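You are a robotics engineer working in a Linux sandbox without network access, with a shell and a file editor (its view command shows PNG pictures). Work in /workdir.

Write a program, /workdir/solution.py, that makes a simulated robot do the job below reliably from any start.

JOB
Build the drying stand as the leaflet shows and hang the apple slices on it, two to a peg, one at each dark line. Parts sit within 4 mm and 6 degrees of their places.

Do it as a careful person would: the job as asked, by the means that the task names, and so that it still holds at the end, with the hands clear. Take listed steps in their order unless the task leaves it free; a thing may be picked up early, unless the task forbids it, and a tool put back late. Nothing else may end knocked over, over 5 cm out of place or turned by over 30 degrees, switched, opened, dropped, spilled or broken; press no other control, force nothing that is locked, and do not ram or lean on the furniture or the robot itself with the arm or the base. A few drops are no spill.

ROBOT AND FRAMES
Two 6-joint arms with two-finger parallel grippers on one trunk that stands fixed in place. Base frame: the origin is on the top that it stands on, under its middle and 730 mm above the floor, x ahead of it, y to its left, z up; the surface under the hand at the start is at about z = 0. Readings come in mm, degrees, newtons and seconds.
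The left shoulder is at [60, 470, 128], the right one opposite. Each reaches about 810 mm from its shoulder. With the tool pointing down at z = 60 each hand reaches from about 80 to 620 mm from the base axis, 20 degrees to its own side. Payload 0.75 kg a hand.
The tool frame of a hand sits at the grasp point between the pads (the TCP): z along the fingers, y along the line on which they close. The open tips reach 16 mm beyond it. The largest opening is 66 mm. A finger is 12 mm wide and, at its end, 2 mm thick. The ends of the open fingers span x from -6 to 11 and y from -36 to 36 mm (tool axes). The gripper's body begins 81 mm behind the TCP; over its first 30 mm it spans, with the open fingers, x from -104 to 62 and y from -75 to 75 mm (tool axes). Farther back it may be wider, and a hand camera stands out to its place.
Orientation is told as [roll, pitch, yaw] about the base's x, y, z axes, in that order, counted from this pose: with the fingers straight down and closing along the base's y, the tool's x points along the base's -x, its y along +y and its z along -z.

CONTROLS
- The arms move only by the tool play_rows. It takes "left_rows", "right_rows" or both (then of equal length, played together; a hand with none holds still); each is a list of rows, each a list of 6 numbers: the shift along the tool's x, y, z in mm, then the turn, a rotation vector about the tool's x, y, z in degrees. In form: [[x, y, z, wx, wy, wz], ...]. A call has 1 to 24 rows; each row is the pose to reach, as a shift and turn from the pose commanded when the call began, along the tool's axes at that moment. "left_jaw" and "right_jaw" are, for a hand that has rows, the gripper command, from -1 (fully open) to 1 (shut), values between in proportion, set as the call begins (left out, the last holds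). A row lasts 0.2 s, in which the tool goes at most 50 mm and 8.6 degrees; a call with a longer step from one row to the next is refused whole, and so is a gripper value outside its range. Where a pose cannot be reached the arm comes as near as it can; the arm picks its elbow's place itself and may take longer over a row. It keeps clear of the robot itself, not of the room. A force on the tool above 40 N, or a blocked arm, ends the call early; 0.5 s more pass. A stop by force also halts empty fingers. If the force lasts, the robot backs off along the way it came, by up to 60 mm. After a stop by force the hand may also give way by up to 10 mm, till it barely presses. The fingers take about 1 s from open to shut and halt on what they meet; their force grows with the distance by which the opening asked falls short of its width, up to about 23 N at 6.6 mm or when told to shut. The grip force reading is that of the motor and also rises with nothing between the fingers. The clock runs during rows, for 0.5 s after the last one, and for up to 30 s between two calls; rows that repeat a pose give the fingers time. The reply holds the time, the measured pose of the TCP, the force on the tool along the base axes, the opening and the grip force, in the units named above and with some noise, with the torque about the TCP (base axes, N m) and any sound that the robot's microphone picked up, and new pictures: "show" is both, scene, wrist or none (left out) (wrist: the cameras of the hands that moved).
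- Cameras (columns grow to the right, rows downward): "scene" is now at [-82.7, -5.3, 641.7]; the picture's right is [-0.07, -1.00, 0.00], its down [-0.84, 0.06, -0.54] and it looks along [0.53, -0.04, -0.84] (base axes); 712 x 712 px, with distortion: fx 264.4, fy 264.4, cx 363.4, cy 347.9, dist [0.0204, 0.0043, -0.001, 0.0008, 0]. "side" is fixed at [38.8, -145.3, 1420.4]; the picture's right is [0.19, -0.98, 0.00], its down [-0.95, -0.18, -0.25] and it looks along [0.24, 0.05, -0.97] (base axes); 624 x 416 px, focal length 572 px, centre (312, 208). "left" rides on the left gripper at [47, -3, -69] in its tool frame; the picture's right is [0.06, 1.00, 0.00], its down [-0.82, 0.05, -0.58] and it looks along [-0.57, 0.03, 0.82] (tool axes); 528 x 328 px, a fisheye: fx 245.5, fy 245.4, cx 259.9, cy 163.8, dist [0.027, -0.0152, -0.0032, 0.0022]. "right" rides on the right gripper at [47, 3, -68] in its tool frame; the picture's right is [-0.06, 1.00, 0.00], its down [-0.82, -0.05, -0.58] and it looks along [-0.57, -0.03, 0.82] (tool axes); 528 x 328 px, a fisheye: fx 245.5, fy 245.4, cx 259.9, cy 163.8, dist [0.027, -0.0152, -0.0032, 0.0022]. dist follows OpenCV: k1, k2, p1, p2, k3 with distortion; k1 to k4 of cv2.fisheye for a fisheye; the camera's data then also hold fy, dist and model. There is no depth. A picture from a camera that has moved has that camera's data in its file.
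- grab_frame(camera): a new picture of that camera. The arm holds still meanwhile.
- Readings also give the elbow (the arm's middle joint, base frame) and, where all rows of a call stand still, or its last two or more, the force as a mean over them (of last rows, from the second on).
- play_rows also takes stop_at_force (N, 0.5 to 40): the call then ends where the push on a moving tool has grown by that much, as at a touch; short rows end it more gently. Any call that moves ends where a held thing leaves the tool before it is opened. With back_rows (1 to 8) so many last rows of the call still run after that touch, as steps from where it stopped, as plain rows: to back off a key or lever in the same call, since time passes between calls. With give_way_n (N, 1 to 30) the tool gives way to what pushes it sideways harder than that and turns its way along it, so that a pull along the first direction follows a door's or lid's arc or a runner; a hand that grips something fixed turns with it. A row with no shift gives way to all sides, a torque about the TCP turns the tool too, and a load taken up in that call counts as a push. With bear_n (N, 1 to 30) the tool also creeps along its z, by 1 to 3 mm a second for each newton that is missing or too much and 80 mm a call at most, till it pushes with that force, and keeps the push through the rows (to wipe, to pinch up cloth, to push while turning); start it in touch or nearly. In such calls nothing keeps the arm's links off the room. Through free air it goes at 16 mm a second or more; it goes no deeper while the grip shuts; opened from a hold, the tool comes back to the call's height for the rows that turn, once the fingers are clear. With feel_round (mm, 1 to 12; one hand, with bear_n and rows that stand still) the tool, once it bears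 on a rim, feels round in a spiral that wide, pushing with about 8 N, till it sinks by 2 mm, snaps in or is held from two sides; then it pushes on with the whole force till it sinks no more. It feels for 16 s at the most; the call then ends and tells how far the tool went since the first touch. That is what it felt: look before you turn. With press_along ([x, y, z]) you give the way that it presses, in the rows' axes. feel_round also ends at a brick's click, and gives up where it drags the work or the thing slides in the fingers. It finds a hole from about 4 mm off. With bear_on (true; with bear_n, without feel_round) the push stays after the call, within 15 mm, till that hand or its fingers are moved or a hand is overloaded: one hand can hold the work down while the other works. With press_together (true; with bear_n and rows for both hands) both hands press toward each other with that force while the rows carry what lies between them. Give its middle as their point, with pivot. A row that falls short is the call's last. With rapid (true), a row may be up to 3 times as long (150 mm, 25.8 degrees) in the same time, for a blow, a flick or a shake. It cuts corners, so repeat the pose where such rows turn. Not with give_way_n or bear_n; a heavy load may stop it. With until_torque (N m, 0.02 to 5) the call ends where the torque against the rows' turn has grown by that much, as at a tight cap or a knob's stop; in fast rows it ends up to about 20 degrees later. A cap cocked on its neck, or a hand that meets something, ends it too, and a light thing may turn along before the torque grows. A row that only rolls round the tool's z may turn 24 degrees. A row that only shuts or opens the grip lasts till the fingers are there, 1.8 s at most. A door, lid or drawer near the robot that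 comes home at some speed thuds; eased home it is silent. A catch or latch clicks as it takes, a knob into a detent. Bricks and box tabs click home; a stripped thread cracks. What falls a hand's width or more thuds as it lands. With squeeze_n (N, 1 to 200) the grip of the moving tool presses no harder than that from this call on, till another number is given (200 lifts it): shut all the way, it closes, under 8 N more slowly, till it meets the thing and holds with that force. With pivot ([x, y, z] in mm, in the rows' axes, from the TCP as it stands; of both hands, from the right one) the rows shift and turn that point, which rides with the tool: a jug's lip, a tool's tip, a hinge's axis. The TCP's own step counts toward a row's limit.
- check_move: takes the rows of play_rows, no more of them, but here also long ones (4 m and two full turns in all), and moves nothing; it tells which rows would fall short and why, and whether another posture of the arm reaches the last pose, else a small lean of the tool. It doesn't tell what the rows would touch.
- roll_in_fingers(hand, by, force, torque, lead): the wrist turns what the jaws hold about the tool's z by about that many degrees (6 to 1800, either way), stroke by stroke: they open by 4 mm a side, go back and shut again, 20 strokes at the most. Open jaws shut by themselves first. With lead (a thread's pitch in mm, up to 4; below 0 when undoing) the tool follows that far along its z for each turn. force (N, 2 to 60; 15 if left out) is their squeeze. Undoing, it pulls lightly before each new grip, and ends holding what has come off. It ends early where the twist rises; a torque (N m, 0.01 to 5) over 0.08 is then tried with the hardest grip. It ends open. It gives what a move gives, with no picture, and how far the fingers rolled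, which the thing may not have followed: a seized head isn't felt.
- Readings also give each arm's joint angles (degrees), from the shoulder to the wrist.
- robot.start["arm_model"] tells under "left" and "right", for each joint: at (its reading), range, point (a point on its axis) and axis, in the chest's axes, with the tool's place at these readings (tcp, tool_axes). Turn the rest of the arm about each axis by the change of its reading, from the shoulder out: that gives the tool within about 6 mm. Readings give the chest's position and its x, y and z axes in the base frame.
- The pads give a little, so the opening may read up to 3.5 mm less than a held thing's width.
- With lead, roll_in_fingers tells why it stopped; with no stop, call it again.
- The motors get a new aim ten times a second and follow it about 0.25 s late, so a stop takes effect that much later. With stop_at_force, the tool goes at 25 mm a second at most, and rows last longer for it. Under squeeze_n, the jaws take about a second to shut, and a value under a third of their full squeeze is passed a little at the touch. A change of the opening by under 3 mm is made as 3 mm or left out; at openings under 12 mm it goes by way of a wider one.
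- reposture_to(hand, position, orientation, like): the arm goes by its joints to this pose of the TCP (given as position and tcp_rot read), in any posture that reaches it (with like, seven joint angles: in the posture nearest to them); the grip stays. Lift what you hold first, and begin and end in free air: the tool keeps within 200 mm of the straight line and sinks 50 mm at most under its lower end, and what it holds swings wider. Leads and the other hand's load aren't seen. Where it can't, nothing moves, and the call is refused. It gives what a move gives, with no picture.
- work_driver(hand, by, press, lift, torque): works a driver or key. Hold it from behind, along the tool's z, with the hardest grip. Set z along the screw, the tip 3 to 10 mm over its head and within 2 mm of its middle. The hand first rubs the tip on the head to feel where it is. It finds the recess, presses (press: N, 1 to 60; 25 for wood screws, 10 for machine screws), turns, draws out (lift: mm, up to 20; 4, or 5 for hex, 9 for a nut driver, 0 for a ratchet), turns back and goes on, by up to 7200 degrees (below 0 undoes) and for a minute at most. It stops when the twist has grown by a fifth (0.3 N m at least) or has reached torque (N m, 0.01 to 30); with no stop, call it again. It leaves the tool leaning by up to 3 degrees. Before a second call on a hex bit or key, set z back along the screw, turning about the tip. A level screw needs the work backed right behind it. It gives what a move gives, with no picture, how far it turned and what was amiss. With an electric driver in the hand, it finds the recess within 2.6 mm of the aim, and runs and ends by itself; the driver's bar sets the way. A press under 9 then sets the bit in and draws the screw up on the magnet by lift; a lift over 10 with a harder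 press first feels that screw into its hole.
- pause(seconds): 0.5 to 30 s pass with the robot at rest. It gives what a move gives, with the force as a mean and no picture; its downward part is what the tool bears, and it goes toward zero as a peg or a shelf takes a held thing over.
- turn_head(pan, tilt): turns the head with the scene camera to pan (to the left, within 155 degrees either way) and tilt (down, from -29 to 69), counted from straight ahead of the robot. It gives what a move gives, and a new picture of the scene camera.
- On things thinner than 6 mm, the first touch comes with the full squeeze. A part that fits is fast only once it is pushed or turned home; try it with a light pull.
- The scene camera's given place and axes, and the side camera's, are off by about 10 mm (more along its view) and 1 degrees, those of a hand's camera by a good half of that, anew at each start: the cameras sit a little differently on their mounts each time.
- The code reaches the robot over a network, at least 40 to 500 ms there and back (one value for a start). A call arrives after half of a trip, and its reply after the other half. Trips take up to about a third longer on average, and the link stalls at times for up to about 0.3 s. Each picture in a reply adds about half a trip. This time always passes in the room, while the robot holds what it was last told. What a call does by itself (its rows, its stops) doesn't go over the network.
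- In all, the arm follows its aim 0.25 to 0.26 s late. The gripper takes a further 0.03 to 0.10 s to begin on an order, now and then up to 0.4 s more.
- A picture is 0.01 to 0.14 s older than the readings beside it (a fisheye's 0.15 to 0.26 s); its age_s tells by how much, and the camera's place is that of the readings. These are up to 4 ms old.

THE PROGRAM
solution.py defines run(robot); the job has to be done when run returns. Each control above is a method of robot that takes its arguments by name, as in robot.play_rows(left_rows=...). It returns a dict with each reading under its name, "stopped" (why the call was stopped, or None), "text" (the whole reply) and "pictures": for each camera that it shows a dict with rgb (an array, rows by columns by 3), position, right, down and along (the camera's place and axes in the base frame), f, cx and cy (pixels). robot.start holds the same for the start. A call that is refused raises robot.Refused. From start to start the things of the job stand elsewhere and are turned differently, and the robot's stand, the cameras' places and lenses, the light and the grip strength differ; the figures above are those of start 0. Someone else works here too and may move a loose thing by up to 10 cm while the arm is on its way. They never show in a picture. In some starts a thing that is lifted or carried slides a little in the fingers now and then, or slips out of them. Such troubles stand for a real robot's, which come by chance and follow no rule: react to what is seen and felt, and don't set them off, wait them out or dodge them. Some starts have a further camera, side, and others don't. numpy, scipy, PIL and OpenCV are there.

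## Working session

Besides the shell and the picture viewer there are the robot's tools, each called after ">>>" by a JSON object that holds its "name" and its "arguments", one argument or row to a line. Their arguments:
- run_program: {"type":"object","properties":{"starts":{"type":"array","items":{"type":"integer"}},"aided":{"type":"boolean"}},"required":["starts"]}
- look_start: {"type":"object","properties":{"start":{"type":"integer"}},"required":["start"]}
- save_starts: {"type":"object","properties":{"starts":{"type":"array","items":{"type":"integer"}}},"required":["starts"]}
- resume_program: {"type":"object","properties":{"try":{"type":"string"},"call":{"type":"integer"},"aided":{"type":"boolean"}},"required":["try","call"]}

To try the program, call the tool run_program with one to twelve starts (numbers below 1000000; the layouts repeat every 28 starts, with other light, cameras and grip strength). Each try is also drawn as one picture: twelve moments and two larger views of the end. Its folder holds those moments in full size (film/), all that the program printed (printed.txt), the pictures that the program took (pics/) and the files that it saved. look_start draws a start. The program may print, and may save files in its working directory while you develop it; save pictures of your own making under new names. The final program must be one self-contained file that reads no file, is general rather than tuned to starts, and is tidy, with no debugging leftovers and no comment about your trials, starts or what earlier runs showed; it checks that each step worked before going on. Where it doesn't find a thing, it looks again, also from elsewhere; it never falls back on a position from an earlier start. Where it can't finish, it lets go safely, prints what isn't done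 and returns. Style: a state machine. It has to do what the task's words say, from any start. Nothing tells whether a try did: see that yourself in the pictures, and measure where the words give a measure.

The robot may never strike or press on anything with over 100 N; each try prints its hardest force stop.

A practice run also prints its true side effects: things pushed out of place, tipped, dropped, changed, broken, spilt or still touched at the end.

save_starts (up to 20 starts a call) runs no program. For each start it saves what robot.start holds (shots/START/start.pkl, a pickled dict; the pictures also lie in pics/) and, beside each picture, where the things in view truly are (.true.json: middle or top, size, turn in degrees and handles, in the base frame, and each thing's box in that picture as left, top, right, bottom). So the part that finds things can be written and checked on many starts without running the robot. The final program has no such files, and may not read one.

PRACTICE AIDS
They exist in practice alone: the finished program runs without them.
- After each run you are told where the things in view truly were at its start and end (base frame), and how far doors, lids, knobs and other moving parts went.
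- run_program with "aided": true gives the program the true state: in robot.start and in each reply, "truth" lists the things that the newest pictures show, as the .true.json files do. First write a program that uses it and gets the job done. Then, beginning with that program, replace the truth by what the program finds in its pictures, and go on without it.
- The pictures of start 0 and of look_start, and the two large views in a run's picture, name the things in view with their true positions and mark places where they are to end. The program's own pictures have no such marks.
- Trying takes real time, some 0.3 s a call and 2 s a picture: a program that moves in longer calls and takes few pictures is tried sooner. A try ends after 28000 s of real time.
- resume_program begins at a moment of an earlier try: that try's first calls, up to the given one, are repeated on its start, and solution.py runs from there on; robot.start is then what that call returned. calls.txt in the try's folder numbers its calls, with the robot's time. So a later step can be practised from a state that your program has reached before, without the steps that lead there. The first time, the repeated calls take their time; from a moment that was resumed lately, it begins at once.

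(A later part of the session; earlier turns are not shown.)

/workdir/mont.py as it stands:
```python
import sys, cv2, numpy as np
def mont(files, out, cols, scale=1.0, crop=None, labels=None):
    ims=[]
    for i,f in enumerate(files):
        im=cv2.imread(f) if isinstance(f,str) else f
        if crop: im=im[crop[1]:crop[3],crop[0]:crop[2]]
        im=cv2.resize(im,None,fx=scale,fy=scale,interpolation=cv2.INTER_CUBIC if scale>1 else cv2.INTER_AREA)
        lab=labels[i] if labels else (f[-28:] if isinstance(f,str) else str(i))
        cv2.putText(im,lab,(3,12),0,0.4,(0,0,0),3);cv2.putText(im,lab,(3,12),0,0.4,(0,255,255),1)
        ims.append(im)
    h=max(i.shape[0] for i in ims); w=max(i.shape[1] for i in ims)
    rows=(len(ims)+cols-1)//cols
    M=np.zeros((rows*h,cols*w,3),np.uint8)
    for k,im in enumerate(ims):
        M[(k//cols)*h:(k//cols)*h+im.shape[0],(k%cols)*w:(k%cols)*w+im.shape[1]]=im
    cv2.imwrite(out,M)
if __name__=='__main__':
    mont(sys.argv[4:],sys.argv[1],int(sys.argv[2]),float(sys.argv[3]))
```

>>> {"name": "run_program", "arguments": {
  "starts": [165,166,167,168,169,170,171,172,173,174,175,176]
}}

```text
start 165: the program ran to its end; ended at 1094 s after 571 calls; force stops 0; side effects: none; picture: runs/039_start165/film.png
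truly, at the start (base frame, mm): drying stand foot middle [568.0, -225.0, 29.0], turned -171.0 degrees; forked mast middle [461.0, -71.0, 73.0], turned -177.0 degrees; cross bar middle [215.0, -85.0, 15.0], turned -80.0 degrees; drying peg middle [384.0, 222.0, 27.0], turned -73.0 degrees; cored apple slice middle [373.0, -427.0, 38.0], turned -77.0 degrees; cored apple slice middle [391.0, -505.0, 38.0], turned -77.0 degrees; drying peg middle [397.0, 181.0, 27.0], turned -73.0 degrees; cored apple slice middle [416.0, -417.0, 38.0], turned -77.0 degrees; cored apple slice middle [434.0, -495.0, 38.0], turned -77.0 degrees; drying peg middle [408.0, 142.0, 27.0], turned -73.0 degrees; cored apple slice middle [459.0, -407.0, 38.0], turned -77.0 degrees; cored apple slice middle [477.0, -485.0, 38.0], turned -77.0 degrees; drying peg middle [420.0, 102.0, 27.0], turned -73.0 degrees; cored apple slice middle [501.0, -397.0, 38.0], turned -77.0 degrees; cored apple slice middle [519.0, -475.0, 38.0], turned -77.0 degrees; peg rest middle [393.0, 158.0, 14.0], turned -73.0 degrees
truly, at the end (base frame, mm): drying stand foot middle [568.0, -225.0, 29.0], turned -171.0 degrees; forked mast middle [577.0, -278.0, 97.0], turned -171.0 degrees; cross bar middle [576.0, -276.0, 155.0], turned -171.0 degrees; drying peg middle [445.0, -239.0, 148.0], turned 9.0 degrees; cored apple slice middle [522.0, -236.0, 143.0], turned 17.0 degrees; cored apple slice middle [690.0, -208.0, 143.0], turned 19.0 degrees; drying peg middle [522.0, -226.0, 148.0], turned 15.0 degrees; cored apple slice middle [447.0, -249.0, 143.0], turned 13.0 degrees; cored apple slice middle [616.0, -219.0, 143.0], turned 24.0 degrees; drying peg middle [614.0, -212.0, 148.0], turned -172.0 degrees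; cored apple slice middle [514.0, -190.0, 138.0], turned 16.0 degrees; cored apple slice middle [683.0, -162.0, 138.0], turned 30.0 degrees; drying peg middle [689.0, -200.0, 148.0], turned 20.0 degrees; cored apple slice middle [441.0, -202.0, 138.0], turned 14.0 degrees; cored apple slice middle [609.0, -176.0, 138.0], turned 12.0 degrees; slice rack middle [444.0, -452.0, 12.0], turned -76.0 degrees
The stand is built and all slices hang at their lines.

start 166: the program ran to its end; ended at 1321 s after 582 calls; force stops 0; side effects: none; picture: runs/039_start166/film.png
truly, at the start (base frame, mm): drying stand foot middle [558.0, -209.0, 29.0], turned -163.0 degrees; forked mast middle [260.0, 55.0, 73.0], turned -59.0 degrees; cross bar middle [348.0, 112.0, 15.0], turned 84.0 degrees; drying peg middle [461.0, 180.0, 27.0], turned -87.0 degrees; cored apple slice middle [331.0, -417.0, 38.0], turned -92.0 degrees; cored apple slice middle [329.0, -497.0, 38.0], turned -92.0 degrees; drying peg middle [464.0, 136.0, 27.0], turned -87.0 degrees; cored apple slice middle [375.0, -418.0, 38.0], turned -92.0 degrees; cored apple slice middle [373.0, -498.0, 38.0], turned -92.0 degrees; drying peg middle [467.0, 96.0, 27.0], turned -87.0 degrees; cored apple slice middle [419.0, -420.0, 38.0], turned -92.0 degrees; cored apple slice middle [417.0, -500.0, 38.0], turned -92.0 degrees; drying peg middle [469.0, 54.0, 27.0], turned -87.0 degrees; cored apple slice middle [463.0, -421.0, 38.0], turned -92.0 degrees; cored apple slice middle [461.0, -501.0, 38.0], turned -92.0 degrees; peg rest middle [455.0, 115.0, 14.0], turned -87.0 degrees
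truly, at the end (base frame, mm): drying stand foot middle [558.0, -209.0, 29.0], turned -163.0 degrees; forked mast middle [573.0, -260.0, 97.0], turned -163.0 degrees; cross bar middle [573.0, -259.0, 155.0], turned 17.0 degrees; drying peg middle [436.0, -242.0, 148.0], turned 19.0 degrees; cored apple slice middle [677.0, -176.0, 143.0], turned 40.0 degrees; cored apple slice middle [516.0, -228.0, 143.0], turned 19.0 degrees; drying peg middle [514.0, -217.0, 148.0], turned 21.0 degrees; cored apple slice middle [603.0, -200.0, 143.0], turned 30.0 degrees; cored apple slice middle [439.0, -251.0, 143.0], turned 22.0 degrees; drying peg middle [599.0, -191.0, 148.0], turned -162.0 degrees; cored apple slice middle [661.0, -133.0, 138.0], turned 26.0 degrees; cored apple slice middle [504.0, -182.0, 138.0], turned 22.0 degrees; drying peg middle [674.0, -167.0, 148.0], turned -160.0 degrees; cored apple slice middle [588.0, -154.0, 138.0], turned 28.0 degrees; cored apple slice middle [426.0, -208.0, 138.0], turned 24.0 degrees; slice rack middle [395.0, -459.0, 12.0], turned -92.0 degrees
The stand is built and all slices hang at their lines.

start 167: the program ran to its end; ended at 1037 s after 532 calls; force stops 0; side effects: none; picture: runs/039_start167/film.png
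truly, at the start (base frame, mm): drying stand foot middle [307.0, -44.0, 29.0], turned -90.0 degrees; forked mast middle [56.0, 111.0, 73.0], turned 135.0 degrees; cross bar middle [111.0, -81.0, 15.0], turned -105.0 degrees; drying peg middle [265.0, 297.0, 27.0], turned -125.0 degrees; cored apple slice middle [226.0, -366.0, 38.0], turned -75.0 degrees; cored apple slice middle [247.0, -443.0, 38.0], turned -75.0 degrees; drying peg middle [240.0, 261.0, 27.0], turned -125.0 degrees; cored apple slice middle [269.0, -354.0, 38.0], turned -75.0 degrees; cored apple slice middle [290.0, -431.0, 38.0], turned -75.0 degrees; drying peg middle [217.0, 228.0, 27.0], turned -125.0 degrees; cored apple slice middle [311.0, -343.0, 38.0], turned -75.0 degrees; cored apple slice middle [332.0, -420.0, 38.0], turned -75.0 degrees; drying peg middle [192.0, 194.0, 27.0], turned -125.0 degrees; cored apple slice middle [354.0, -331.0, 38.0], turned -75.0 degrees; cored apple slice middle [375.0, -408.0, 38.0], turned -75.0 degrees; slice rack middle [301.0, -387.0, 12.0], turned -75.0 degrees
truly, at the end (base frame, mm): drying stand foot middle [307.0, -44.0, 29.0], turned -90.0 degrees; forked mast middle [360.0, -44.0, 97.0], turned 90.0 degrees; cross bar middle [358.0, -44.0, 155.0], turned 90.0 degrees; drying peg middle [302.0, -169.0, 148.0], turned 85.0 degrees; cored apple slice middle [310.0, 80.0, 143.0], turned -82.0 degrees; cored apple slice middle [310.0, -89.0, 143.0], turned 113.0 degrees; drying peg middle [301.0, -90.0, 148.0], turned -91.0 degrees; cored apple slice middle [311.0, 0.0, 143.0], turned 92.0 degrees; cored apple slice middle [311.0, -168.0, 143.0], turned -92.0 degrees; drying peg middle [301.0, 1.0, 148.0], turned -94.0 degrees; cored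 apple slice middle [262.0, 79.0, 138.0], turned 98.0 degrees; cored apple slice middle [264.0, -90.0, 138.0], turned 92.0 degrees; drying peg middle [301.0, 80.0, 148.0], turned -98.0 degrees; cored apple slice middle [265.0, 2.0, 138.0], turned 94.0 degrees; cored apple slice middle [265.0, -168.0, 138.0], turned 91.0 degrees; slice rack middle [300.0, -387.0, 12.0], turned -75.0 degrees
The stand is built and all slices hang at their lines.

start 168: the program ran to its end; ended at 1244 s after 579 calls; force stops 0; side effects: none; picture: runs/039_start168/film.png
truly, at the start (base frame, mm): drying stand foot middle [497.0, -120.0, 29.0], turned 180.0 degrees; forked mast middle [362.0, 287.0, 73.0], turned 162.0 degrees; cross bar middle [190.0, -94.0, 15.0], turned 88.0 degrees; drying peg middle [334.0, 147.0, 27.0], turned -101.0 degrees; cored apple slice middle [424.0, -364.0, 38.0], turned -103.0 degrees; cored apple slice middle [406.0, -442.0, 38.0], turned -103.0 degrees; drying peg middle [326.0, 104.0, 27.0], turned -101.0 degrees; cored apple slice middle [467.0, -374.0, 38.0], turned -103.0 degrees; cored apple slice middle [449.0, -451.0, 38.0], turned -103.0 degrees; drying peg middle [318.0, 65.0, 27.0], turned -101.0 degrees; cored apple slice middle [510.0, -383.0, 38.0], turned -103.0 degrees; cored apple slice middle [492.0, -461.0, 38.0], turned -103.0 degrees; drying peg middle [310.0, 24.0, 27.0], turned -101.0 degrees; cored apple slice middle [553.0, -393.0, 38.0], turned -103.0 degrees; cored apple slice middle [535.0, -471.0, 38.0], turned -103.0 degrees; peg rest middle [312.0, 86.0, 14.0], turned -101.0 degrees
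truly, at the end (base frame, mm): drying stand foot middle [497.0, -120.0, 29.0], turned 180.0 degrees; forked mast middle [496.0, -174.0, 97.0], turned 0.0 degrees; cross bar middle [496.0, -172.0, 155.0], turned 180.0 degrees; drying peg middle [372.0, -114.0, 148.0], turned 178.0 degrees; cored apple slice middle [622.0, -124.0, 143.0], turned 11.0 degrees; cored apple slice middle [454.0, -127.0, 143.0], turned -176.0 degrees; drying peg middle [453.0, -115.0, 148.0], turned -178.0 degrees; cored apple slice middle [542.0, -124.0, 143.0], turned -179.0 degrees; cored apple slice middle [372.0, -125.0, 143.0], turned -179.0 degrees; drying peg middle [542.0, -115.0, 148.0], turned 178.0 degrees; cored apple slice middle [621.0, -80.0, 138.0], turned -179.0 degrees; cored apple slice middle [455.0, -80.0, 138.0], turned -176.0 degrees; drying peg middle [622.0, -115.0, 148.0], turned 179.0 degrees; cored apple slice middle [542.0, -79.0, 138.0], turned 10.0 degrees; cored apple slice middle [371.0, -78.0, 138.0], turned -179.0 degrees; slice rack middle [479.0, -417.0, 12.0], turned -103.0 degrees
The stand is built and all slices hang at their lines.

start 169: the program ran to its end; ended at 1479 s after 616 calls; force stops 0; side effects: none; picture: runs/039_start169/film.png
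truly, at the start (base frame, mm): drying stand foot middle [461.0, -122.0, 29.0], turned -97.0 degrees; forked mast middle [141.0, 21.0, 73.0], turned 158.0 degrees; cross bar middle [267.0, -101.0, 15.0], turned 112.0 degrees; drying peg middle [445.0, 216.0, 27.0], turned -116.0 degrees; cored apple slice middle [299.0, -366.0, 38.0], turned -102.0 degrees; cored apple slice middle [283.0, -444.0, 38.0], turned -102.0 degrees; drying peg middle [426.0, 177.0, 27.0], turned -116.0 degrees; cored apple slice middle [342.0, -375.0, 38.0], turned -102.0 degrees; cored apple slice middle [326.0, -453.0, 38.0], turned -102.0 degrees; drying peg middle [408.0, 140.0, 27.0], turned -116.0 degrees; cored apple slice middle [385.0, -384.0, 38.0], turned -102.0 degrees; cored apple slice middle [369.0, -462.0, 38.0], turned -102.0 degrees; drying peg middle [390.0, 103.0, 27.0], turned -116.0 degrees; cored apple slice middle [428.0, -393.0, 38.0], turned -102.0 degrees; cored apple slice middle [412.0, -471.0, 38.0], turned -102.0 degrees; peg rest middle [408.0, 163.0, 14.0], turned -116.0 degrees
truly, at the end (base frame, mm): drying stand foot middle [477.0, -174.0, 29.0], turned -96.0 degrees; forked mast middle [532.0, -180.0, 97.0], turned 85.0 degrees; cross bar middle [532.0, -180.0, 154.0], turned 87.0 degrees; drying peg middle [472.0, -221.0, 152.0], turned 86.0 degrees; cored apple slice middle [299.0, -366.0, 38.0], turned -102.0 degrees; cored apple slice middle [283.0, -444.0, 38.0], turned -102.0 degrees; drying peg middle [477.0, -132.0, 152.0], turned 87.0 degrees; cored apple slice middle [342.0, -375.0, 38.0], turned -102.0 degrees; cored apple slice middle [326.0, -453.0, 38.0], turned -102.0 degrees; drying peg middle [436.0, -340.0, 6.0], turned 81.0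 degrees; cored apple slice middle [385.0, -384.0, 38.0], turned -102.0 degrees; cored apple slice middle [369.0, -462.0, 38.0], turned -102.0 degrees; drying peg middle [482.0, -54.0, 152.0], turned -95.0 degrees; cored apple slice middle [428.0, -393.0, 38.0], turned -102.0 degrees; cored apple slice middle [412.0, -471.0, 38.0], turned -102.0 degrees; slice rack middle [355.0, -418.0, 12.0], turned -102.0 degrees
Trouble in BRING: the foot is not where it should be
Trouble in BRING: the foot is not where it should be
Trouble in PICK: the peg2 is not where it should be
Trouble in BRING: the bar is not where it should be
Trouble in BRING: the right arm was stopped: stopped in row 14 (right hand): the held thing left the tool; the commanded pose is now the measured one
Trouble in PICK: no hand can bring a peg to the hole 4
Trouble in PICK: no hand can bring a peg to the hole 4
Trouble in PICK: no hand can bring a peg to the hole 4
Trouble in PICK: no hand can bring a peg to the hole 4
Trouble in PICK: no hand can bring a peg to the hole 4
Trouble in PICK: no hand can bring a peg to the hole 4
Trouble in PICK: no hand can bring a peg to the hole 4
Trouble in PICK: no hand can bring a peg to the hole 4
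Trouble in PICK: no hand can bring a peg to the hole 4
Trouble in PICK: no hand can bring a peg to the hole 4
Trouble in PICK: no hand can bring a peg to the hole 4
Not done: hole 4, inner line of peg 3, inner line of peg 1, inner line of peg 4, inner line of peg 2, outer line of peg 3, outer line of peg 1, outer line of peg 4, outer line of peg 2

start 170: the program ran to its end; ended at 1080 s after 540 calls; force stops 0; side effects: none; picture: runs/039_start170/film.png
truly, at the start (base frame, mm): drying stand foot middle [476.0, -133.0, 29.0], turned -176.0 degrees; forked mast middle [125.0, -63.0, 73.0], turned -44.0 degrees; cross bar middle [111.0, -272.0, 15.0], turned -39.0 degrees; drying peg middle [346.0, 179.0, 27.0], turned -123.0 degrees; cored apple slice middle [310.0, -298.0, 38.0], turned -107.0 degrees; cored apple slice middle [287.0, -375.0, 38.0], turned -107.0 degrees; drying peg middle [322.0, 142.0, 27.0], turned -123.0 degrees; cored apple slice middle [352.0, -311.0, 38.0], turned -107.0 degrees; cored apple slice middle [329.0, -388.0, 38.0], turned -107.0 degrees; drying peg middle [300.0, 108.0, 27.0], turned -123.0 degrees; cored apple slice middle [394.0, -324.0, 38.0], turned -107.0 degrees; cored apple slice middle [371.0, -401.0, 38.0], turned -107.0 degrees; drying peg middle [278.0, 73.0, 27.0], turned -123.0 degrees; cored apple slice middle [436.0, -337.0, 38.0], turned -107.0 degrees; cored apple slice middle [413.0, -414.0, 38.0], turned -107.0 degrees; peg rest middle [303.0, 130.0, 14.0], turned -123.0 degrees
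truly, at the end (base frame, mm): drying stand foot middle [476.0, -133.0, 29.0], turned -176.0 degrees; forked mast middle [479.0, -186.0, 97.0], turned -176.0 degrees; cross bar middle [480.0, -185.0, 155.0], turned 4.0 degrees; drying peg middle [351.0, -135.0, 148.0], turned -177.0 degrees; cored apple slice middle [352.0, -145.0, 143.0], turned 10.0 degrees; cored apple slice middle [432.0, -141.0, 143.0], turned -176.0 degrees; drying peg middle [432.0, -130.0, 148.0], turned -176.0 degrees; cored apple slice middle [431.0, -92.0, 138.0], turned 8.0 degrees; cored apple slice middle [599.0, -129.0, 143.0], turned 15.0 degrees; drying peg middle [520.0, -125.0, 148.0], turned -177.0 degrees; cored apple slice middle [350.0, -100.0, 138.0], turned -175.0 degrees; cored apple slice middle [522.0, -134.0, 143.0], turned 23.0 degrees; drying peg middle [599.0, -119.0, 148.0], turned -176.0 degrees; cored apple slice middle [517.0, -88.0, 138.0], turned 26.0 degrees; cored apple slice middle [596.0, -82.0, 138.0], turned 28.0 degrees; slice rack middle [361.0, -356.0, 12.0], turned -107.0 degrees
The stand is built and all slices hang at their lines.

start 171: the program ran to its end; ended at 1277 s after 590 calls; force stops 0; side effects: none; picture: runs/039_start171/film.png
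truly, at the start (base frame, mm): drying stand foot middle [479.0, -190.0, 29.0], turned 3.0 degrees; forked mast middle [261.0, 34.0, 73.0], turned 120.0 degrees; cross bar middle [120.0, -219.0, 15.0], turned 82.0 degrees; drying peg middle [345.0, 267.0, 27.0], turned -80.0 degrees; cored apple slice middle [245.0, -406.0, 38.0], turned -75.0 degrees; cored apple slice middle [266.0, -484.0, 38.0], turned -75.0 degrees; drying peg middle [353.0, 224.0, 27.0], turned -80.0 degrees; cored apple slice middle [287.0, -395.0, 38.0], turned -75.0 degrees; cored apple slice middle [308.0, -472.0, 38.0], turned -75.0 degrees; drying peg middle [360.0, 184.0, 27.0], turned -80.0 degrees; cored apple slice middle [330.0, -384.0, 38.0], turned -75.0 degrees; cored apple slice middle [351.0, -461.0, 38.0], turned -75.0 degrees; drying peg middle [367.0, 143.0, 27.0], turned -80.0 degrees; cored apple slice middle [372.0, -372.0, 38.0], turned -75.0 degrees; cored apple slice middle [393.0, -450.0, 38.0], turned -75.0 degrees; peg rest middle [347.0, 202.0, 14.0], turned -80.0 degrees
truly, at the end (base frame, mm): drying stand foot middle [479.0, -190.0, 29.0], turned 3.0 degrees; forked mast middle [476.0, -137.0, 97.0], turned 3.0 degrees; cross bar middle [476.0, -139.0, 155.0], turned -177.0 degrees; drying peg middle [354.0, -202.0, 148.0], turned -178.0 degrees; cored apple slice middle [433.0, -188.0, 143.0], turned 177.0 degrees; cored apple slice middle [602.0, -181.0, 143.0], turned -23.0 degrees; drying peg middle [434.0, -198.0, 148.0], turned -176.0 degrees; cored apple slice middle [355.0, -190.0, 143.0], turned 4.0 degrees; cored apple slice middle [522.0, -184.0, 143.0], turned -4.0 degrees; drying peg middle [522.0, -193.0, 148.0], turned 177.0 degrees;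 cored apple slice middle [437.0, -233.0, 138.0], turned 1.0 degrees; cored apple slice middle [602.0, -229.0, 137.0], turned -5.0 degrees; drying peg middle [602.0, -191.0, 148.0], turned -9.0 degrees; cored apple slice middle [355.0, -238.0, 138.0], turned 1.0 degrees; cored apple slice middle [524.0, -231.0, 138.0], turned -4.0 degrees; slice rack middle [319.0, -428.0, 12.0], turned -75.0 degrees
The stand is built and all slices hang at their lines.

start 172: the program ran to its end; ended at 1080 s after 563 calls; force stops 0; side effects: none; picture: runs/039_start172/film.png
truly, at the start (base frame, mm): drying stand foot middle [467.0, -132.0, 29.0], turned -2.0 degrees; forked mast middle [226.0, 223.0, 73.0], turned -19.0 degrees; cross bar middle [159.0, -98.0, 15.0], turned 71.0 degrees; drying peg middle [321.0, 165.0, 27.0], turned -86.0 degrees; cored apple slice middle [358.0, -296.0, 38.0], turned -94.0 degrees; cored apple slice middle [353.0, -376.0, 38.0], turned -94.0 degrees; drying peg middle [323.0, 122.0, 27.0], turned -86.0 degrees; cored apple slice middle [402.0, -299.0, 38.0], turned -94.0 degrees; cored apple slice middle [397.0, -379.0, 38.0], turned -94.0 degrees; drying peg middle [326.0, 81.0, 27.0], turned -86.0 degrees; cored apple slice middle [446.0, -302.0, 38.0], turned -94.0 degrees; cored apple slice middle [441.0, -382.0, 38.0], turned -94.0 degrees; drying peg middle [329.0, 39.0, 27.0], turned -86.0 degrees; cored apple slice middle [490.0, -305.0, 38.0], turned -94.0 degrees; cored apple slice middle [485.0, -385.0, 38.0], turned -94.0 degrees; peg rest middle [315.0, 101.0, 14.0], turned -86.0 degrees
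truly, at the end (base frame, mm): drying stand foot middle [467.0, -132.0, 29.0], turned -2.0 degrees; forked mast middle [469.0, -78.0, 97.0], turned 178.0 degrees; cross bar middle [469.0, -80.0, 155.0], turned 178.0 degrees; drying peg middle [343.0, -132.0, 148.0], turned -5.0 degrees; cored apple slice middle [593.0, -132.0, 143.0], turned 174.0 degrees; cored apple slice middle [423.0, -125.0, 143.0], turned 176.0 degrees; drying peg middle [421.0, -136.0, 148.0], turned -7.0 degrees; cored apple slice middle [510.0, -130.0, 143.0], turned -11.0 degrees; cored apple slice middle [343.0, -124.0, 143.0], turned -179.0 degrees; drying peg middle [509.0, -139.0, 148.0], turned -8.0 degrees; cored apple slice middle [591.0, -179.0, 138.0], turned 176.0 degrees; cored apple slice middle [419.0, -172.0, 138.0], turned -5.0 degrees; drying peg middle [592.0, -142.0, 148.0], turned -6.0 degrees; cored apple slice middle [507.0, -176.0, 138.0], turned 174.0 degrees; cored apple slice middle [342.0, -168.0, 138.0], turned -179.0 degrees; slice rack middle [420.0, -341.0, 12.0], turned -94.0 degrees
Trouble in PICK: the bar is not where it should be
The stand is built and all slices hang at their lines.

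start 173: the program ran to its end; ended at 986 s after 510 calls; force stops 0; side effects: none; picture: runs/039_start173/film.png
truly, at the start (base frame, mm): drying stand foot middle [413.0, -188.0, 29.0], turned -179.0 degrees; forked mast middle [309.0, 42.0, 73.0], turned -89.0 degrees; cross bar middle [175.0, -134.0, 15.0], turned -75.0 degrees; drying peg middle [312.0, 245.0, 27.0], turned -55.0 degrees; cored apple slice middle [237.0, -429.0, 38.0], turned -53.0 degrees; cored apple slice middle [285.0, -494.0, 38.0], turned -53.0 degrees; drying peg middle [336.0, 209.0, 27.0], turned -55.0 degrees; cored apple slice middle [273.0, -403.0, 38.0], turned -53.0 degrees; cored apple slice middle [320.0, -467.0, 38.0], turned -53.0 degrees; drying peg middle [360.0, 176.0, 27.0], turned -55.0 degrees; cored apple slice middle [308.0, -377.0, 38.0], turned -53.0 degrees; cored apple slice middle [356.0, -441.0, 38.0], turned -53.0 degrees; drying peg middle [383.0, 142.0, 27.0], turned -55.0 degrees; cored apple slice middle [343.0, -350.0, 38.0], turned -53.0 degrees; cored apple slice middle [391.0, -414.0, 38.0], turned -53.0 degrees; peg rest middle [340.0, 187.0, 14.0], turned -55.0 degrees
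truly, at the end (base frame, mm): drying stand foot middle [413.0, -188.0, 29.0], turned -179.0 degrees; forked mast middle [413.0, -241.0, 97.0], turned -179.0 degrees; cross bar middle [413.0, -239.0, 155.0], turned -179.0 degrees; drying peg middle [289.0, -184.0, 148.0], turned -179.0 degrees; cored apple slice middle [366.0, -193.0, 143.0], turned 25.0 degrees; cored apple slice middle [289.0, -193.0, 143.0], turned 5.0 degrees; drying peg middle [367.0, -183.0, 148.0], turned 2.0 degrees; cored apple slice middle [534.0, -190.0, 143.0], turned 28.0 degrees; cored apple slice middle [457.0, -191.0, 143.0], turned 7.0 degrees; drying peg middle [458.0, -181.0, 148.0], turned -178.0 degrees; cored apple slice middle [365.0, -148.0, 138.0], turned -180.0 degrees; cored apple slice middle [532.0, -143.0, 138.0], turned 12.0 degrees; drying peg middle [535.0, -180.0, 148.0], turned -172.0 degrees; cored apple slice middle [290.0, -149.0, 138.0], turned 6.0 degrees; cored apple slice middle [458.0, -145.0, 138.0], turned 7.0 degrees; slice rack middle [313.0, -423.0, 12.0], turned -53.0 degrees
The stand is built and all slices hang at their lines.

start 174: the program ran to its end; ended at 1398 s after 652 calls; force stops 0; side effects: none; picture: runs/039_start174/film.png
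truly, at the start (base frame, mm): drying stand foot middle [444.0, -126.0, 29.0], turned -84.0 degrees; forked mast middle [198.0, -37.0, 73.0], turned 137.0 degrees; cross bar middle [276.0, -271.0, 15.0], turned 85.0 degrees; drying peg middle [424.0, 249.0, 27.0], turned -105.0 degrees; cored apple slice middle [441.0, -377.0, 38.0], turned -100.0 degrees; cored apple slice middle [428.0, -456.0, 38.0], turned -100.0 degrees; drying peg middle [412.0, 206.0, 27.0], turned -105.0 degrees; cored apple slice middle [485.0, -384.0, 38.0], turned -100.0 degrees; cored apple slice middle [471.0, -463.0, 38.0], turned -100.0 degrees; drying peg middle [402.0, 167.0, 27.0], turned -105.0 degrees; cored apple slice middle [528.0, -392.0, 38.0], turned -100.0 degrees; cored apple slice middle [515.0, -470.0, 38.0], turned -100.0 degrees; drying peg middle [391.0, 127.0, 27.0], turned -105.0 degrees; cored apple slice middle [572.0, -399.0, 38.0], turned -100.0 degrees; cored apple slice middle [558.0, -478.0, 38.0], turned -100.0 degrees; peg rest middle [398.0, 190.0, 14.0], turned -105.0 degrees
truly, at the end (base frame, mm): drying stand foot middle [444.0, -126.0, 29.0], turned -84.0 degrees; forked mast middle [497.0, -121.0, 97.0], turned 96.0 degrees; cross bar middle [496.0, -121.0, 155.0], turned -84.0 degrees; drying peg middle [451.0, -253.0, 148.0], turned 93.0 degrees; cored apple slice middle [434.0, -1.0, 143.0], turned 109.0 degrees; cored apple slice middle [454.0, -173.0, 143.0], turned -85.0 degrees; drying peg middle [443.0, -173.0, 148.0], turned 96.0 degrees; cored apple slice middle [446.0, -81.0, 143.0], turned -82.0 degrees; cored apple slice middle [459.0, -253.0, 143.0], turned 100.0 degrees; drying peg middle [434.0, -83.0, 148.0], turned -94.0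 degrees; cored apple slice middle [388.0, -6.0, 138.0], turned -83.0 degrees; cored apple slice middle [407.0, -178.0, 138.0], turned -85.0 degrees; drying peg middle [426.0, -2.0, 148.0], turned -89.0 degrees; cored apple slice middle [398.0, -86.0, 138.0], turned -84.0 degrees; cored apple slice middle [417.0, -257.0, 138.0], turned -85.0 degrees; slice rack middle [498.0, -427.0, 12.0], turned -99.0 degrees
The stand is built and all slices hang at their lines.

start 175: the program ran to its end; ended at 1212 s after 537 calls; force stops 0; side effects: none; picture: runs/039_start175/film.png
truly, at the start (base frame, mm): drying stand foot middle [392.0, -165.0, 29.0], turned 166.0 degrees; forked mast middle [260.0, 261.0, 73.0], turned 73.0 degrees; cross bar middle [138.0, -165.0, 15.0], turned -90.0 degrees; drying peg middle [424.0, 145.0, 27.0], turned -113.0 degrees; cored apple slice middle [419.0, -387.0, 38.0], turned -79.0 degrees; cored apple slice middle [434.0, -466.0, 38.0], turned -79.0 degrees; drying peg middle [407.0, 105.0, 27.0], turned -113.0 degrees; cored apple slice middle [462.0, -379.0, 38.0], turned -79.0 degrees; cored apple slice middle [477.0, -457.0, 38.0], turned -79.0 degrees; drying peg middle [391.0, 68.0, 27.0], turned -113.0 degrees; cored apple slice middle [505.0, -371.0, 38.0], turned -79.0 degrees; cored apple slice middle [520.0, -449.0, 38.0], turned -79.0 degrees; drying peg middle [374.0, 29.0, 27.0], turned -113.0 degrees; cored apple slice middle [548.0, -362.0, 38.0], turned -79.0 degrees; cored apple slice middle [563.0, -441.0, 38.0], turned -79.0 degrees; peg rest middle [389.0, 90.0, 14.0], turned -113.0 degrees
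truly, at the end (base frame, mm): drying stand foot middle [392.0, -165.0, 29.0], turned 166.0 degrees; forked mast middle [378.0, -217.0, 97.0], turned 166.0 degrees; cross bar middle [378.0, -215.0, 155.0], turned 166.0 degrees; drying peg middle [271.0, -129.0, 148.0], turned 165.0 degrees; cored apple slice middle [349.0, -159.0, 143.0], turned 165.0 degrees; cored apple slice middle [512.0, -200.0, 143.0], turned -1.0 degrees; drying peg middle [351.0, -149.0, 148.0], turned 165.0 degrees; cored apple slice middle [270.0, -138.0, 143.0], turned -8.0 degrees; cored apple slice middle [434.0, -179.0, 143.0], turned -3.0 degrees; drying peg middle [436.0, -171.0, 148.0], turned 161.0 degrees; cored apple slice middle [361.0, -114.0, 138.0], turned -11.0 degrees; cored apple slice middle [524.0, -155.0, 138.0], turned -1.0 degrees; drying peg middle [514.0, -190.0, 148.0], turned 164.0 degrees; cored apple slice middle [280.0, -94.0, 138.0], turned 168.0 degrees; cored apple slice middle [445.0, -137.0, 138.0], turned -3.0 degrees; slice rack middle [489.0, -414.0, 12.0], turned -79.0 degrees
The stand is built and all slices hang at their lines.

start 176: the program ran to its end; ended at 1128 s after 550 calls; force stops 0; side effects: none; picture: runs/039_start176/film.png
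truly, at the start (base frame, mm): drying stand foot middle [533.0, -207.0, 29.0], turned -167.0 degrees; forked mast middle [202.0, -94.0, 73.0], turned 135.0 degrees; cross bar middle [298.0, -125.0, 15.0], turned -93.0 degrees; drying peg middle [397.0, 257.0, 27.0], turned -94.0 degrees; cored apple slice middle [260.0, -440.0, 38.0], turned -73.0 degrees; cored apple slice middle [284.0, -517.0, 38.0], turned -73.0 degrees; drying peg middle [394.0, 213.0, 27.0], turned -94.0 degrees; cored apple slice middle [302.0, -427.0, 38.0], turned -73.0 degrees; cored apple slice middle [326.0, -504.0, 38.0], turned -73.0 degrees; drying peg middle [391.0, 173.0, 27.0], turned -94.0 degrees; cored apple slice middle [344.0, -415.0, 38.0], turned -73.0 degrees; cored apple slice middle [368.0, -491.0, 38.0], turned -73.0 degrees; drying peg middle [388.0, 131.0, 27.0], turned -94.0 degrees; cored apple slice middle [387.0, -402.0, 38.0], turned -73.0 degrees; cored apple slice middle [410.0, -478.0, 38.0], turned -73.0 degrees; peg rest middle [383.0, 194.0, 14.0], turned -94.0 degrees
truly, at the end (base frame, mm): drying stand foot middle [533.0, -207.0, 29.0], turned -167.0 degrees; forked mast middle [545.0, -259.0, 97.0], turned 13.0 degrees; cross bar middle [544.0, -258.0, 155.0], turned -167.0 degrees; drying peg middle [410.0, -230.0, 148.0], turned 14.0 degrees; cored apple slice middle [490.0, -221.0, 143.0], turned 35.0 degrees; cored apple slice middle [655.0, -182.0, 143.0], turned -166.0 degrees; drying peg middle [487.0, -212.0, 148.0], turned 17.0 degrees; cored apple slice middle [413.0, -240.0, 143.0], turned -166.0 degrees; cored apple slice middle [574.0, -201.0, 143.0], turned -163.0 degrees; drying peg middle [573.0, -192.0, 148.0], turned 20.0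 degrees; cored apple slice middle [480.0, -176.0, 138.0], turned -165.0 degrees; cored apple slice middle [647.0, -137.0, 138.0], turned -163.0 degrees; drying peg middle [654.0, -173.0, 148.0], turned -166.0 degrees; cored apple slice middle [404.0, -194.0, 138.0], turned -166.0 degrees; cored apple slice middle [563.0, -158.0, 138.0], turned -162.0 degrees; slice rack middle [335.0, -459.0, 12.0], turned -73.0 degrees
The stand is built and all slices hang at their lines.
```

View /workdir/runs/039_start169/film.png

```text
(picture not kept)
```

```bash
cd /workdir; ls runs/039_start169/pics | grep png | sed 's/.png//;s/_right/r/;s/_left/l/;s/_scene/S/' | tr '\n' ' '; grep -n -v play_rows runs/039_start169/calls.txt | cut -d: -f2 | tr '\n' ';'
```

```text
000l 000r 000S 000_side 006S 007S 010l 013l 015l 020r 022r 025r 028r 035r 038r 046r 050r 060r 061S 065r 067r 071r 077r 082r 084r 090r 093r 097r 100r 104r 109r 111r 116r 120r 123r 126r 130r 135r 137r 142r 145r 148r 152r 156r 161r 163r 168r 171r 175r 180l 182l 192l 195l 200r 202r 213r 215r 224r 225S 228r 230r 233r 238r 242r 244r 249r 251r 253r 257r 260r 263r 270r 272r 274r 277r 281r 283r 285r 289r 295l 297l 304l 307l 309l 312l 317l 320l 322l 324l 327l 331l 336r 343S 344S 348l 351l 355r 358r 368r 370r 377r 378S 388S 389S 393r 395r 397r 404l 406l 413l 417l 422r 424r 433r 436r 438r 441r 447r 449r 451r 453r 457r 462l 464l 473l 476l 480r 482r 491r 496r 498r 501r 506r 509r 512r 515r 519r 521r 523r 527r 535S 536S 539r 541r 543r 549S 550S 552r 554r 556r 563S 564S 566r 568r 570r 577S 578S 580r 582r 584r 590S 591S 593r 595r 598r 605S 606S 608r 610r 613r 620S 621S 623r 625r 627r 633S 634S 636r 638r 640r 646S 647S 649r 651r 653r 659S 660S 662r 664r 666r 1 1.6 s reposture_to;3 6.8 s reposture_to;5 10.7 s turn_head;6 10.9 s grab_frame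;47 104.3 s grab_frame;189 414.4 s grab_frame;299 654.8 s grab_frame;300 655.5 s grab_frame;333 726.8 s grab_frame;335 732.5 s reposture_to;343 745.2 s grab_frame;344 745.9 s grab_frame;484 1037.0 s grab_frame;485 1037.7 s grab_frame;498 1083.0 s grab_frame;499 1083.7 s grab_frame;512 1127.9 s grab_frame;513 1128.6 s grab_frame;526 1172.8 s grab_frame;527 1173.6 s grab_frame;539 1219.3 s grab_frame;540 1220.0 s grab_frame;554 1263.9 s grab_frame;555 1264.7 s grab_frame;569 1308.6 s grab_frame;570 1309.3 s grab_frame;582 1354.6 s grab_frame;583 1355.3 s grab_frame;595 1401.2 s grab_frame;596 1401.9 s grab_frame;608 1445.5 s grab_frame;609 1446.2 s grab_frame;
```

```bash
cd /workdir; P=runs/039_start169/pics; python mont.py v/a.png 4 0.85 $P/060_right.png $P/224_right.png $P/336_right.png $P/377_right.png $P/496_right.png $P/501_right.png $P/509_right.png $P/519_right.png $P/521_right.png $P/523_right.png $P/527_right.png $P/539_right.png $P/541_right.png $P/543_right.png $P/552_right.png $P/554_right.png; sed -n 455,486p runs/039_start169/calls.txt | tr '\n' ';'
```

```text
455 989.4 s play_rows;456 990.4 s play_rows;457 991.9 s play_rows;458 993.9 s play_rows;459 994.7 s play_rows;460 996.4 s play_rows;461 998.9 s play_rows;462 999.7 s play_rows;463 1001.3 s play_rows;464 1002.6 s play_rows;465 1003.4 s play_rows;466 1004.9 s play_rows;467 1006.1 s play_rows;468 1008.3 s play_rows;469 1009.1 s play_rows;470 1011.4 s play_rows;471 1012.2 s play_rows;472 1014.6 s play_rows;473 1015.4 s play_rows;474 1016.9 s play_rows;475 1018.7 s play_rows;476 1021.3 s play_rows;477 1022.1 s play_rows;478 1024.0 s play_rows;479 1025.2 s play_rows;480 1027.0 s play_rows;481 1032.6 s play_rows;482 1035.0 s play_rows;483 1036.8 s play_rows;484 1037.0 s grab_frame;485 1037.7 s grab_frame;486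 1040.6 s play_rows;
```

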